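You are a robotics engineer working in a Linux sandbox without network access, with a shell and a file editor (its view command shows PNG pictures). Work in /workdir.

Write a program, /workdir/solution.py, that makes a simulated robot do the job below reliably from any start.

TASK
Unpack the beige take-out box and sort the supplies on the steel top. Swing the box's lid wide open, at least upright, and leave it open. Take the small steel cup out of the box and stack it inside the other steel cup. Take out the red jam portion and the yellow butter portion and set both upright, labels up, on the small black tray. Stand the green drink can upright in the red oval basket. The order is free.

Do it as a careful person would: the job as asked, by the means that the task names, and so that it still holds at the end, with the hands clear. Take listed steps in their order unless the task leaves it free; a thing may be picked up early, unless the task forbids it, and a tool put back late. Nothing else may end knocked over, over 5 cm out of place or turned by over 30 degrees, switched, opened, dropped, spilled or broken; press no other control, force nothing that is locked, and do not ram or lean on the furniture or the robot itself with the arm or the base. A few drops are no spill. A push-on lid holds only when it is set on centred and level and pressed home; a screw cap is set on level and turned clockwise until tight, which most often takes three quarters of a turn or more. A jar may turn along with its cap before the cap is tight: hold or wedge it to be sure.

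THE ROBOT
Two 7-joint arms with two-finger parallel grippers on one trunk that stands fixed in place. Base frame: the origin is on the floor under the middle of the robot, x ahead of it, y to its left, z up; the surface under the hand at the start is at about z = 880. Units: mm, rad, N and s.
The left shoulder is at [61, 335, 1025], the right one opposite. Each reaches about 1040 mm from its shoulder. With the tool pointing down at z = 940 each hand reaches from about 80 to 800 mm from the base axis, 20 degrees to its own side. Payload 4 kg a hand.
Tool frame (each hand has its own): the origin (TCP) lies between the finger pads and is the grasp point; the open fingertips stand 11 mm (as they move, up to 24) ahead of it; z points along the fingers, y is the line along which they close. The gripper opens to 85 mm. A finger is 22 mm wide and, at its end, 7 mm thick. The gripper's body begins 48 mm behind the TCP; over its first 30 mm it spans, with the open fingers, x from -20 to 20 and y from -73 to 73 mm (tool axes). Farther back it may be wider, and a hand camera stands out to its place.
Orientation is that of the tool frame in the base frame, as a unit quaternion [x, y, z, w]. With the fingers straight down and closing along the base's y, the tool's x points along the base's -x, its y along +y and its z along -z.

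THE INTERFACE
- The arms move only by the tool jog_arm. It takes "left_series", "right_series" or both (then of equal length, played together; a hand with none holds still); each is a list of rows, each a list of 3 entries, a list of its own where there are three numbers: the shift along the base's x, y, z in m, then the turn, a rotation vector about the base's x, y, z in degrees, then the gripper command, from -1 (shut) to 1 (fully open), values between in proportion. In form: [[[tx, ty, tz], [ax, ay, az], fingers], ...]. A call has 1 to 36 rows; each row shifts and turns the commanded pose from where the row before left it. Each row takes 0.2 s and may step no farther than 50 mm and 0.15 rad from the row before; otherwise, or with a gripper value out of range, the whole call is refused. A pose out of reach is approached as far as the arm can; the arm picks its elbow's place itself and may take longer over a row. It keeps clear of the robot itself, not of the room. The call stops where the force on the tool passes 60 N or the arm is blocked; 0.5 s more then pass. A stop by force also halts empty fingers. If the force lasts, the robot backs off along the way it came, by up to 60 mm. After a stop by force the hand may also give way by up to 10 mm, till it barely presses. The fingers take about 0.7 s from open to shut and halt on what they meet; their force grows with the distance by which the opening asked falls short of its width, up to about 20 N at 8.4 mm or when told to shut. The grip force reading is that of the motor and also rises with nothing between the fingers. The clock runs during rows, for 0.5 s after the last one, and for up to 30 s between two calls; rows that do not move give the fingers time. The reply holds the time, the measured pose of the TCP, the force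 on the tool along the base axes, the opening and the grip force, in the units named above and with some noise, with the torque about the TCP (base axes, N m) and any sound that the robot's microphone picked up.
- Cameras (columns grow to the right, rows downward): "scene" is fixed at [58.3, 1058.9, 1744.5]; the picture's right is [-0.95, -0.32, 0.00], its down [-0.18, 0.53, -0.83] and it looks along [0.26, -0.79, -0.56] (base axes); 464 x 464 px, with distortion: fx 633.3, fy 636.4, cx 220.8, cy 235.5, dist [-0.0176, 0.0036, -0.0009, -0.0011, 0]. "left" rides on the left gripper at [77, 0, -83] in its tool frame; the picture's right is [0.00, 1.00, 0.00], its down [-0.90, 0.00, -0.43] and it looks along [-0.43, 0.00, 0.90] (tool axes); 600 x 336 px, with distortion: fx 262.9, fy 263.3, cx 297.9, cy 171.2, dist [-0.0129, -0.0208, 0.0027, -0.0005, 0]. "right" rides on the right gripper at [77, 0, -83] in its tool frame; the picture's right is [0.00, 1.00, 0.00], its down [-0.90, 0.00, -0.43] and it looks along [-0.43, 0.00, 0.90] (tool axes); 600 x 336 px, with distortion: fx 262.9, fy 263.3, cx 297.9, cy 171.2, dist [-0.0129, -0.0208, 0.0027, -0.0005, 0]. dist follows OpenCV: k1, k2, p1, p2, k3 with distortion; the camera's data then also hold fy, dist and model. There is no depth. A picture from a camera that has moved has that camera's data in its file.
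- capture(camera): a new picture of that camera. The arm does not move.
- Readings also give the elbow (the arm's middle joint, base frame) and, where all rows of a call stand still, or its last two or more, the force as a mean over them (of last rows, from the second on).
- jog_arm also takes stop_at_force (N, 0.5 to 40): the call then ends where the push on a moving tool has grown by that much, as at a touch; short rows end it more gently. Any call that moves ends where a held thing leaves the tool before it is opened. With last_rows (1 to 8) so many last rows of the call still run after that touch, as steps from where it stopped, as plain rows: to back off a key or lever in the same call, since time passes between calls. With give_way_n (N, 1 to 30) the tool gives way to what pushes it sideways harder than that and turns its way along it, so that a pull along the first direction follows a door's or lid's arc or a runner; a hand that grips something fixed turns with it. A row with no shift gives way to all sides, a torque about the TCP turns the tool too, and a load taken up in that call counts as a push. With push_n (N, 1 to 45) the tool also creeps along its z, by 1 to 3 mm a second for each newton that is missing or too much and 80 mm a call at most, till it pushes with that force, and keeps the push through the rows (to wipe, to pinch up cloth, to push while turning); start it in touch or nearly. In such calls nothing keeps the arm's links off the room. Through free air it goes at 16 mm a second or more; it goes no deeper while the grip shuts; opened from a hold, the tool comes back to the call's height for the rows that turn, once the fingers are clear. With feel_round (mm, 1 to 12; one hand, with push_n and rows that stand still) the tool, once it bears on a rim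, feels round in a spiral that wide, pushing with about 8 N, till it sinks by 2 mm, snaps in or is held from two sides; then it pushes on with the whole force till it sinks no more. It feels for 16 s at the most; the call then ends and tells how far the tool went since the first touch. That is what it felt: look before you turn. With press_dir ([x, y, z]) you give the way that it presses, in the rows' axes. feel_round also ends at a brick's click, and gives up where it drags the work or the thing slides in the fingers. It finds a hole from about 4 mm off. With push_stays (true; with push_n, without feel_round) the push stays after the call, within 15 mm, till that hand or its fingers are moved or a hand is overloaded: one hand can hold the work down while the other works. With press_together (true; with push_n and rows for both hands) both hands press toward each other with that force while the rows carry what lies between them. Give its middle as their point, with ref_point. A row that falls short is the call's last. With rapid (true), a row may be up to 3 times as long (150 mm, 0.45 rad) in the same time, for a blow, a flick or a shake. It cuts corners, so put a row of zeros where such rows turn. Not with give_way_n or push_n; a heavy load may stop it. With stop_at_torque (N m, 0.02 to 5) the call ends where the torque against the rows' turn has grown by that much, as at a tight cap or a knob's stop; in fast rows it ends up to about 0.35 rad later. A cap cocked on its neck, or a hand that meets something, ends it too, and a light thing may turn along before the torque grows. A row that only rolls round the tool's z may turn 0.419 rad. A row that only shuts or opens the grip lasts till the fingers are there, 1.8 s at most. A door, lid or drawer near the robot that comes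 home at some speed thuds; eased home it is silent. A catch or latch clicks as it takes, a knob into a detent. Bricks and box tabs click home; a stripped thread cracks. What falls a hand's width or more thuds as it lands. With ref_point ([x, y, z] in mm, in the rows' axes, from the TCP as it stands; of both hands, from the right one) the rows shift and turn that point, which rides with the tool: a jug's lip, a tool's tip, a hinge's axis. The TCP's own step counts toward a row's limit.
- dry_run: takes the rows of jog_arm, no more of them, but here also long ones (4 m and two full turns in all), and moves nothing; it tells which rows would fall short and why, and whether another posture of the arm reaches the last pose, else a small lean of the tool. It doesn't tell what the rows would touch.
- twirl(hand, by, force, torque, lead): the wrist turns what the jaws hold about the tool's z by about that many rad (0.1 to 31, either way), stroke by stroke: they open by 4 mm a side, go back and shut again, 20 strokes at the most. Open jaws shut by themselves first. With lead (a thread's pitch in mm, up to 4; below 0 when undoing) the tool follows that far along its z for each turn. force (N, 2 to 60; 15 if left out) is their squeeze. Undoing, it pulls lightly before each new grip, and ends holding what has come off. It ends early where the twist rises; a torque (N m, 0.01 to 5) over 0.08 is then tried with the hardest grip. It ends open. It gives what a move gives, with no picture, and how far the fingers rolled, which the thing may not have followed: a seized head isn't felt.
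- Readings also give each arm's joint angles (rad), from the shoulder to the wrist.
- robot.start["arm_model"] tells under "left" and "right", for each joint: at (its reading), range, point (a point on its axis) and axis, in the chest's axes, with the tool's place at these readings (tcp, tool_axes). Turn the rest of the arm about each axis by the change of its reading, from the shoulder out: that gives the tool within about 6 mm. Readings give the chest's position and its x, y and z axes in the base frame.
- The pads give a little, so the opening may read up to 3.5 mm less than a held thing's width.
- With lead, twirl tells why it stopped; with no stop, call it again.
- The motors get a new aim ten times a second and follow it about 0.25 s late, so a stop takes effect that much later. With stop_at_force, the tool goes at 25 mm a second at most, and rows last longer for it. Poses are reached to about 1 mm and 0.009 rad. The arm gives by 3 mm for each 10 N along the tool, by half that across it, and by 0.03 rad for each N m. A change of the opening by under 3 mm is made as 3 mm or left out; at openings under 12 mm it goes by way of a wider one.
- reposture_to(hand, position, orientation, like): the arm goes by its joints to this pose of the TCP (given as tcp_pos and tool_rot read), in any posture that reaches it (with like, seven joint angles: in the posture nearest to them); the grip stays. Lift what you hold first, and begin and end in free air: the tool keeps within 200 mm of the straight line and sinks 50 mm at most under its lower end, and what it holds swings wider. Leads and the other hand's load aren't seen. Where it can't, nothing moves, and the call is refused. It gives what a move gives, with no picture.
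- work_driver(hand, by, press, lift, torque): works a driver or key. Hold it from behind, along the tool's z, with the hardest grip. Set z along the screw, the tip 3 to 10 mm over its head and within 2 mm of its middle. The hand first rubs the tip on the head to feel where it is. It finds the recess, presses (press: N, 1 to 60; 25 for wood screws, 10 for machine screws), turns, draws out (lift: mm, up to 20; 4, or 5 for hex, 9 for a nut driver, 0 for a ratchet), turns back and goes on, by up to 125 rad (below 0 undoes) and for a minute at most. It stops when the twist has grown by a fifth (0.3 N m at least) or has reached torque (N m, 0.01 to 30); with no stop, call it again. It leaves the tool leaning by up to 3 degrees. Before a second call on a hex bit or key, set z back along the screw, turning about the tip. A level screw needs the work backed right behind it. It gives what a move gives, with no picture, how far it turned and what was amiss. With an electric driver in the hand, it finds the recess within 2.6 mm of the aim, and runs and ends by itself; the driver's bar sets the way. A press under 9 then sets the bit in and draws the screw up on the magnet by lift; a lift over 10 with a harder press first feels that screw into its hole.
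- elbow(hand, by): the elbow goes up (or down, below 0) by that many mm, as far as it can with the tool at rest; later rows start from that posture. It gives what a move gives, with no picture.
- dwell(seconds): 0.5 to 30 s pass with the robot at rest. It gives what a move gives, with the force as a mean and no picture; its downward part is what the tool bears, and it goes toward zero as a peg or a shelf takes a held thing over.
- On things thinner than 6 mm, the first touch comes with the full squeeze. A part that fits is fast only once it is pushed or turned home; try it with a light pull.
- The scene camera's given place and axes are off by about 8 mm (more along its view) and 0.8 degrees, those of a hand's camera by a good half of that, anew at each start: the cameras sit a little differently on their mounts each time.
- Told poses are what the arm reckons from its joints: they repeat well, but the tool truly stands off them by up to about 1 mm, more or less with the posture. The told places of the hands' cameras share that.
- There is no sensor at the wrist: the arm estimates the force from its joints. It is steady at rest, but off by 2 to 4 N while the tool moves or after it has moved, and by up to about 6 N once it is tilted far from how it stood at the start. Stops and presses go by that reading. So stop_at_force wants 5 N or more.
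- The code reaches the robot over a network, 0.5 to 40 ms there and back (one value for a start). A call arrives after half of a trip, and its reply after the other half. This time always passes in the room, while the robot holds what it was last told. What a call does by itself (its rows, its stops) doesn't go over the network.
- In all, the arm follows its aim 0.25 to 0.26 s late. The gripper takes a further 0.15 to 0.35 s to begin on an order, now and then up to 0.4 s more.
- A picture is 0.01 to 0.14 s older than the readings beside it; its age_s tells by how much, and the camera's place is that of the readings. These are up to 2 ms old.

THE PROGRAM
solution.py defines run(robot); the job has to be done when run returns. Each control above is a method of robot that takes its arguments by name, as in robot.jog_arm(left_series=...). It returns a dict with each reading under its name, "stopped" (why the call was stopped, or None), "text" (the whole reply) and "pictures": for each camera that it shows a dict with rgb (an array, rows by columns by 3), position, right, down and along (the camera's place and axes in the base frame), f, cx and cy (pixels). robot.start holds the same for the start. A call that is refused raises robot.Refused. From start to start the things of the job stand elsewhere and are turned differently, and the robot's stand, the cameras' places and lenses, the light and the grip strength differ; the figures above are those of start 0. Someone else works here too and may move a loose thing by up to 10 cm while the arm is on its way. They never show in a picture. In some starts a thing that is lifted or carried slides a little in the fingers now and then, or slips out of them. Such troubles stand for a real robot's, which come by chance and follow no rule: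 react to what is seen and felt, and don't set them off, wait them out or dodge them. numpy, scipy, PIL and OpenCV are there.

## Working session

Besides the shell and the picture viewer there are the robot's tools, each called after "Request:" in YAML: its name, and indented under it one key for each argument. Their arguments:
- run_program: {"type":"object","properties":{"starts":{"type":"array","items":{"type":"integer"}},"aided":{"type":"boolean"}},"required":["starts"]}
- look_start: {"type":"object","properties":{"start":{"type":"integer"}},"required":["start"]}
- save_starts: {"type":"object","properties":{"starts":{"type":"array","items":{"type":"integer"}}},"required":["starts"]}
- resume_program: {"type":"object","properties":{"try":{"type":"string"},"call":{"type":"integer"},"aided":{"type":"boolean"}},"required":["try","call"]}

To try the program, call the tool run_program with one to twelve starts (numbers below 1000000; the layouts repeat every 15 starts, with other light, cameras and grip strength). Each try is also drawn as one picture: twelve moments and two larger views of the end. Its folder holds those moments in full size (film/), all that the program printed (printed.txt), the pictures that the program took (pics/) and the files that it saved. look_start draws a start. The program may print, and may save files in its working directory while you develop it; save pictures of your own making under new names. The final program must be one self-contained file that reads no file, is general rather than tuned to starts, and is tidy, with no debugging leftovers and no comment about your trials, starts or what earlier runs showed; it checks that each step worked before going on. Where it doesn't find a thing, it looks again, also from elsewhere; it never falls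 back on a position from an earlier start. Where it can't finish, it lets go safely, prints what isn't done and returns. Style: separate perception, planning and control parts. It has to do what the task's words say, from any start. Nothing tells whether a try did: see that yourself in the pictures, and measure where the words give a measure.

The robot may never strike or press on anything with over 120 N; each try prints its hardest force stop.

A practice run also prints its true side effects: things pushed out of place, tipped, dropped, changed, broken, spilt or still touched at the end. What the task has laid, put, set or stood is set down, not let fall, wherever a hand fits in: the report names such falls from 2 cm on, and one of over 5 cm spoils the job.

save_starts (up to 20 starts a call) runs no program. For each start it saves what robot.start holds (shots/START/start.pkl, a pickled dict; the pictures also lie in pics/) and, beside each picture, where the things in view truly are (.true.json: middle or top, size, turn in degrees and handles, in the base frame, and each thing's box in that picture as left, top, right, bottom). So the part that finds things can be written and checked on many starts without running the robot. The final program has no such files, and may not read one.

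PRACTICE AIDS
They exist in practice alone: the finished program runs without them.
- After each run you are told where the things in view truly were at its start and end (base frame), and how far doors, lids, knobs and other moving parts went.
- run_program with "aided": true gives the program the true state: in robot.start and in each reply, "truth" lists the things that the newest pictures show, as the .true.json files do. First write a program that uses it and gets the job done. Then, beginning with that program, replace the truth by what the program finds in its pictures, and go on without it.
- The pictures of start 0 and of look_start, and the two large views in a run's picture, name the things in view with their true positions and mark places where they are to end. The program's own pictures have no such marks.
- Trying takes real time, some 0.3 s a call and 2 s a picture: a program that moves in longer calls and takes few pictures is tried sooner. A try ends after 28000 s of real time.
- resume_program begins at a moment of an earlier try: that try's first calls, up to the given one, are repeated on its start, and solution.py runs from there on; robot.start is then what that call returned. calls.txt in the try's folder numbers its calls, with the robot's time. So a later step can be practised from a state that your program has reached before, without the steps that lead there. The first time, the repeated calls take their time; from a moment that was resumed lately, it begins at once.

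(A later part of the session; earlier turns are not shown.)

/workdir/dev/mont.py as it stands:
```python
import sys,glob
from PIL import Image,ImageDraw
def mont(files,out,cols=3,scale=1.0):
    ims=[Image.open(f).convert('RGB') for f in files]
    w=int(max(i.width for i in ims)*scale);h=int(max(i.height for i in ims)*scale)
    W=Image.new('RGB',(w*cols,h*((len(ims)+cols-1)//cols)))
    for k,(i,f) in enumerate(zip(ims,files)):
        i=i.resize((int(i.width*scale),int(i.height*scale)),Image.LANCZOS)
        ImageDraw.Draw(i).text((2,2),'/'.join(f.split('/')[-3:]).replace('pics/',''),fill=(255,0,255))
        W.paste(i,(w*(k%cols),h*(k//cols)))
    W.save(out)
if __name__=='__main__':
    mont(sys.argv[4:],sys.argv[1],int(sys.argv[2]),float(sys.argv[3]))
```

View /workdir/runs/012_start967897/film.png

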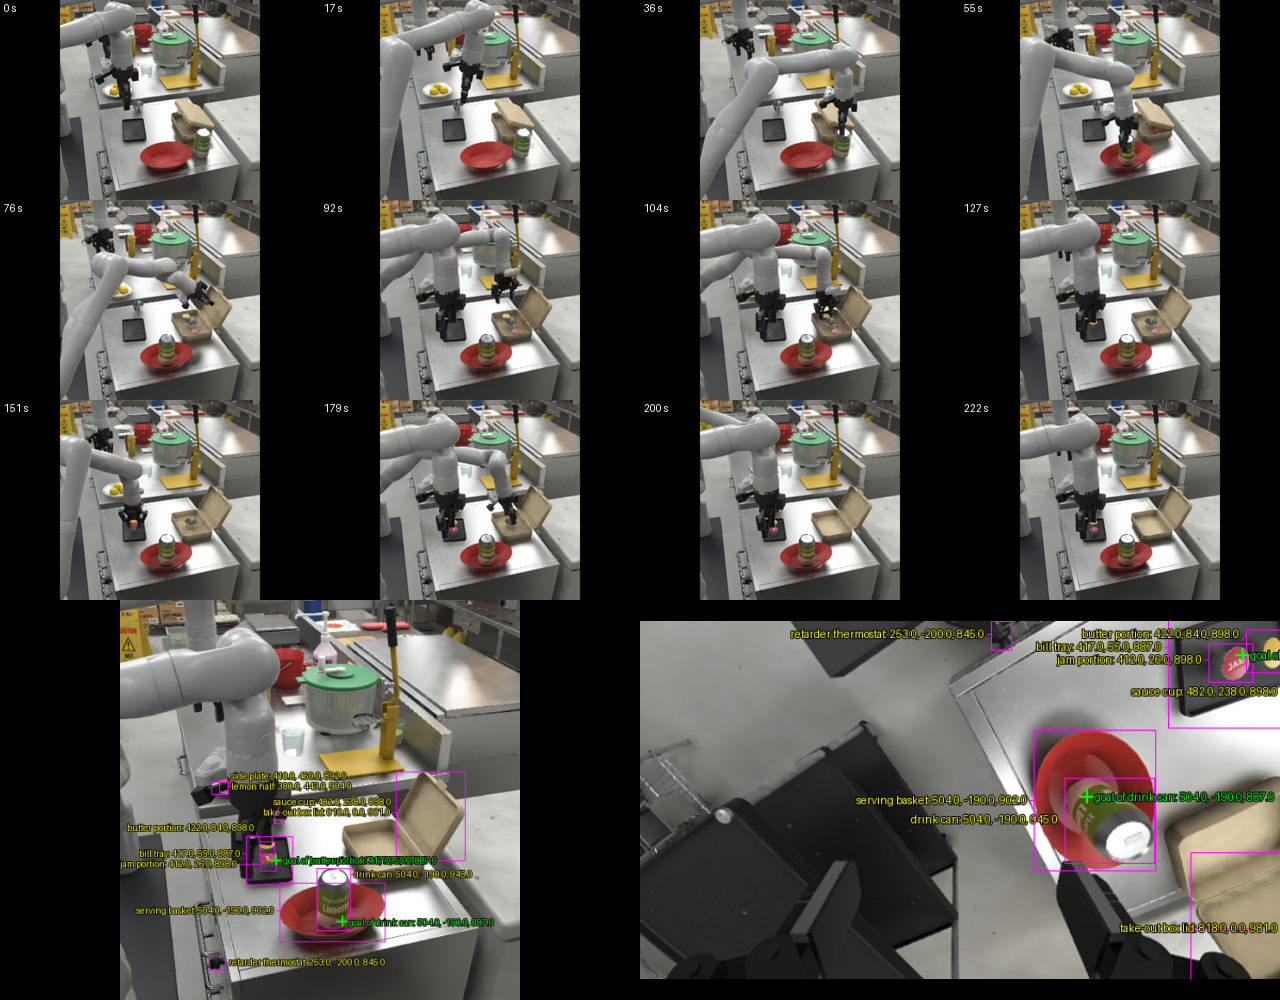

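View /workdir/runs/012_start178908/film.png

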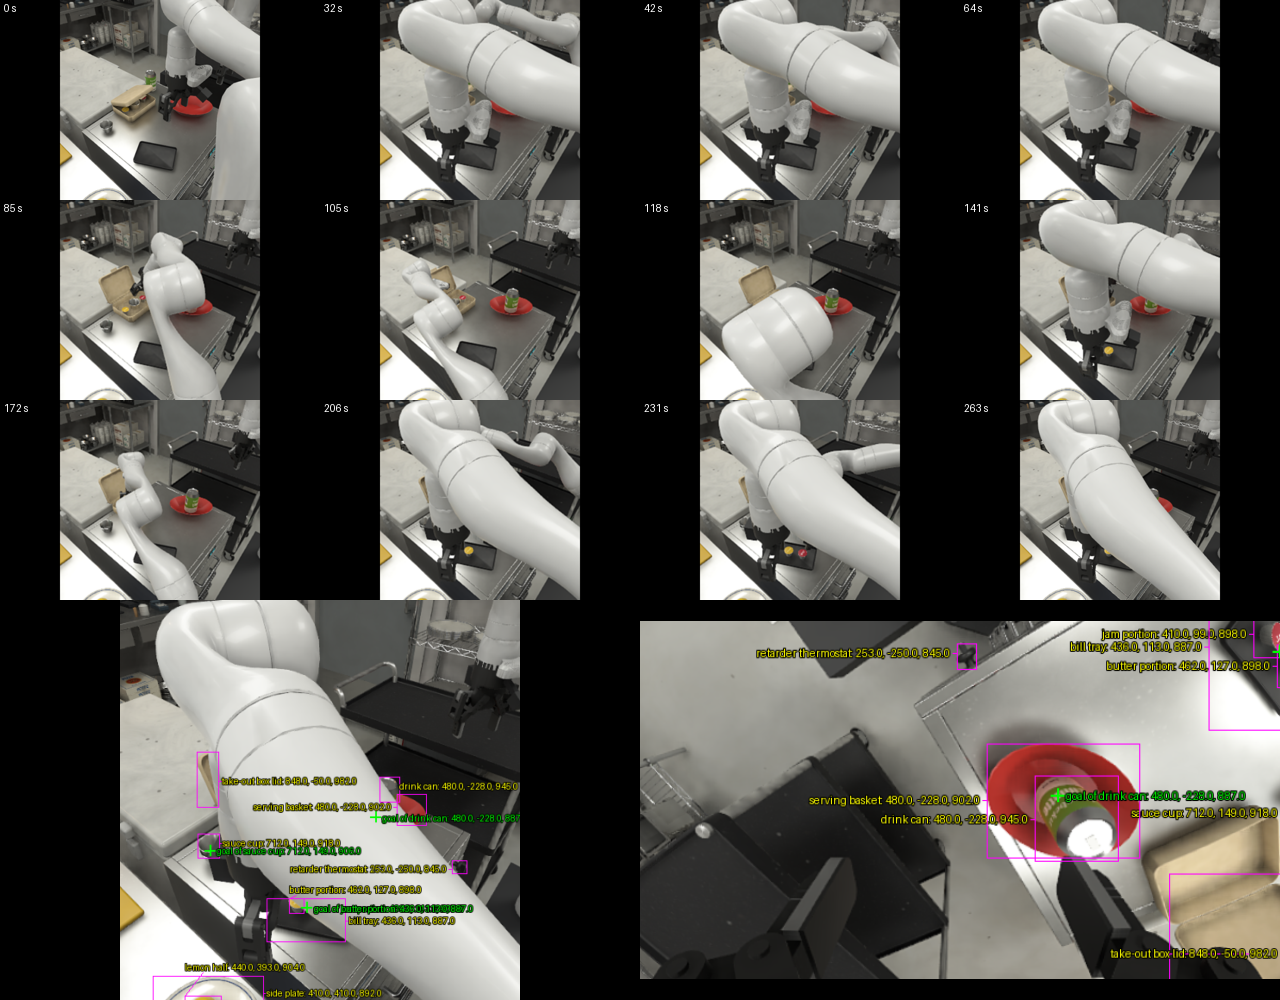

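```bash
cd /workdir; python3 dev/mont.py /tmp/end967897.png 3 0.8 $(ls runs/012_start967897/pics/*.png | tail -6); ls runs/012_start967897/pics/*.png | tail -6
```

```text
runs/012_start967897/pics/156_left.png
runs/012_start967897/pics/161_left.png
runs/012_start967897/pics/164_left.png
runs/012_start967897/pics/167_left.png
runs/012_start967897/pics/171_left.png
runs/012_start967897/pics/176_right.png
```

View /tmp/end967897.png

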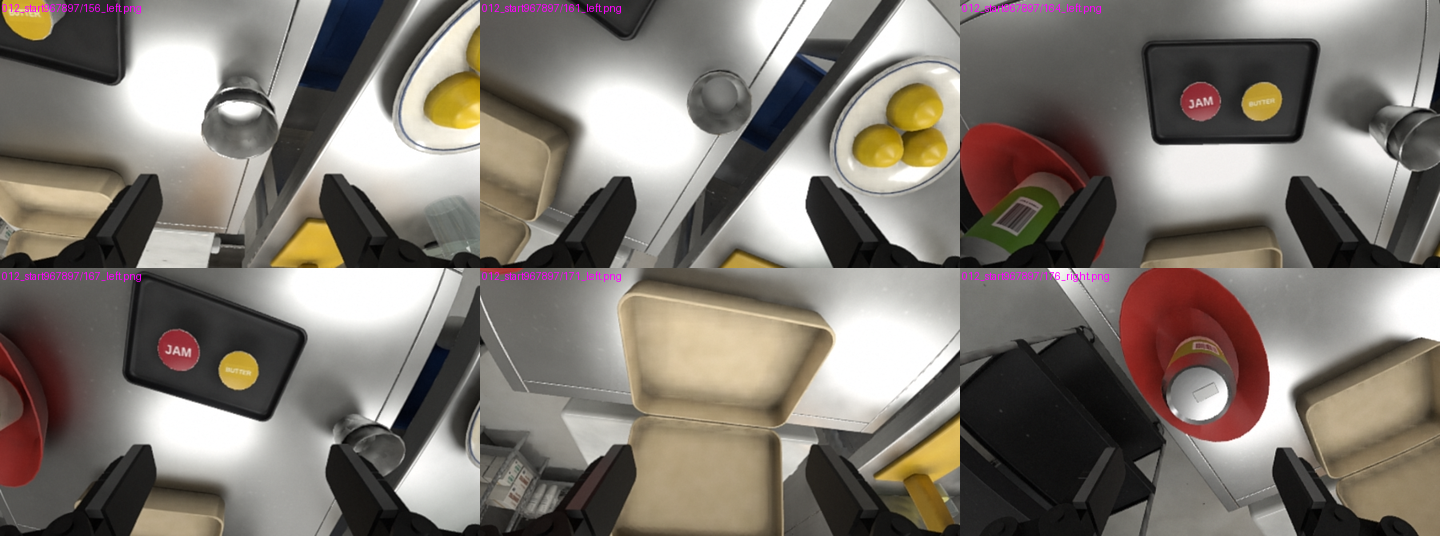

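```bash
cd /workdir; cmp solution.py runs/012_start512342/solution.py && cmp solution.py runs/010_start1046/solution.py && echo "same as tested"; grep -n "open(\|truth\|pickle\|imwrite\|print(" solution.py; cat runs/010_*/printed.txt runs/012_*/printed.txt | sort | uniq -c
```

```text
same as tested
1555:            print(trouble)
1562:            print(trouble)
1598:    print("Not done: " + "; ".join(undone) + "." if undone else "All done.")
     24 All done.
      2 the can slipped out of the fingers
      1 the jam slipped out of the fingers
      2 there is too little room round the jam
```

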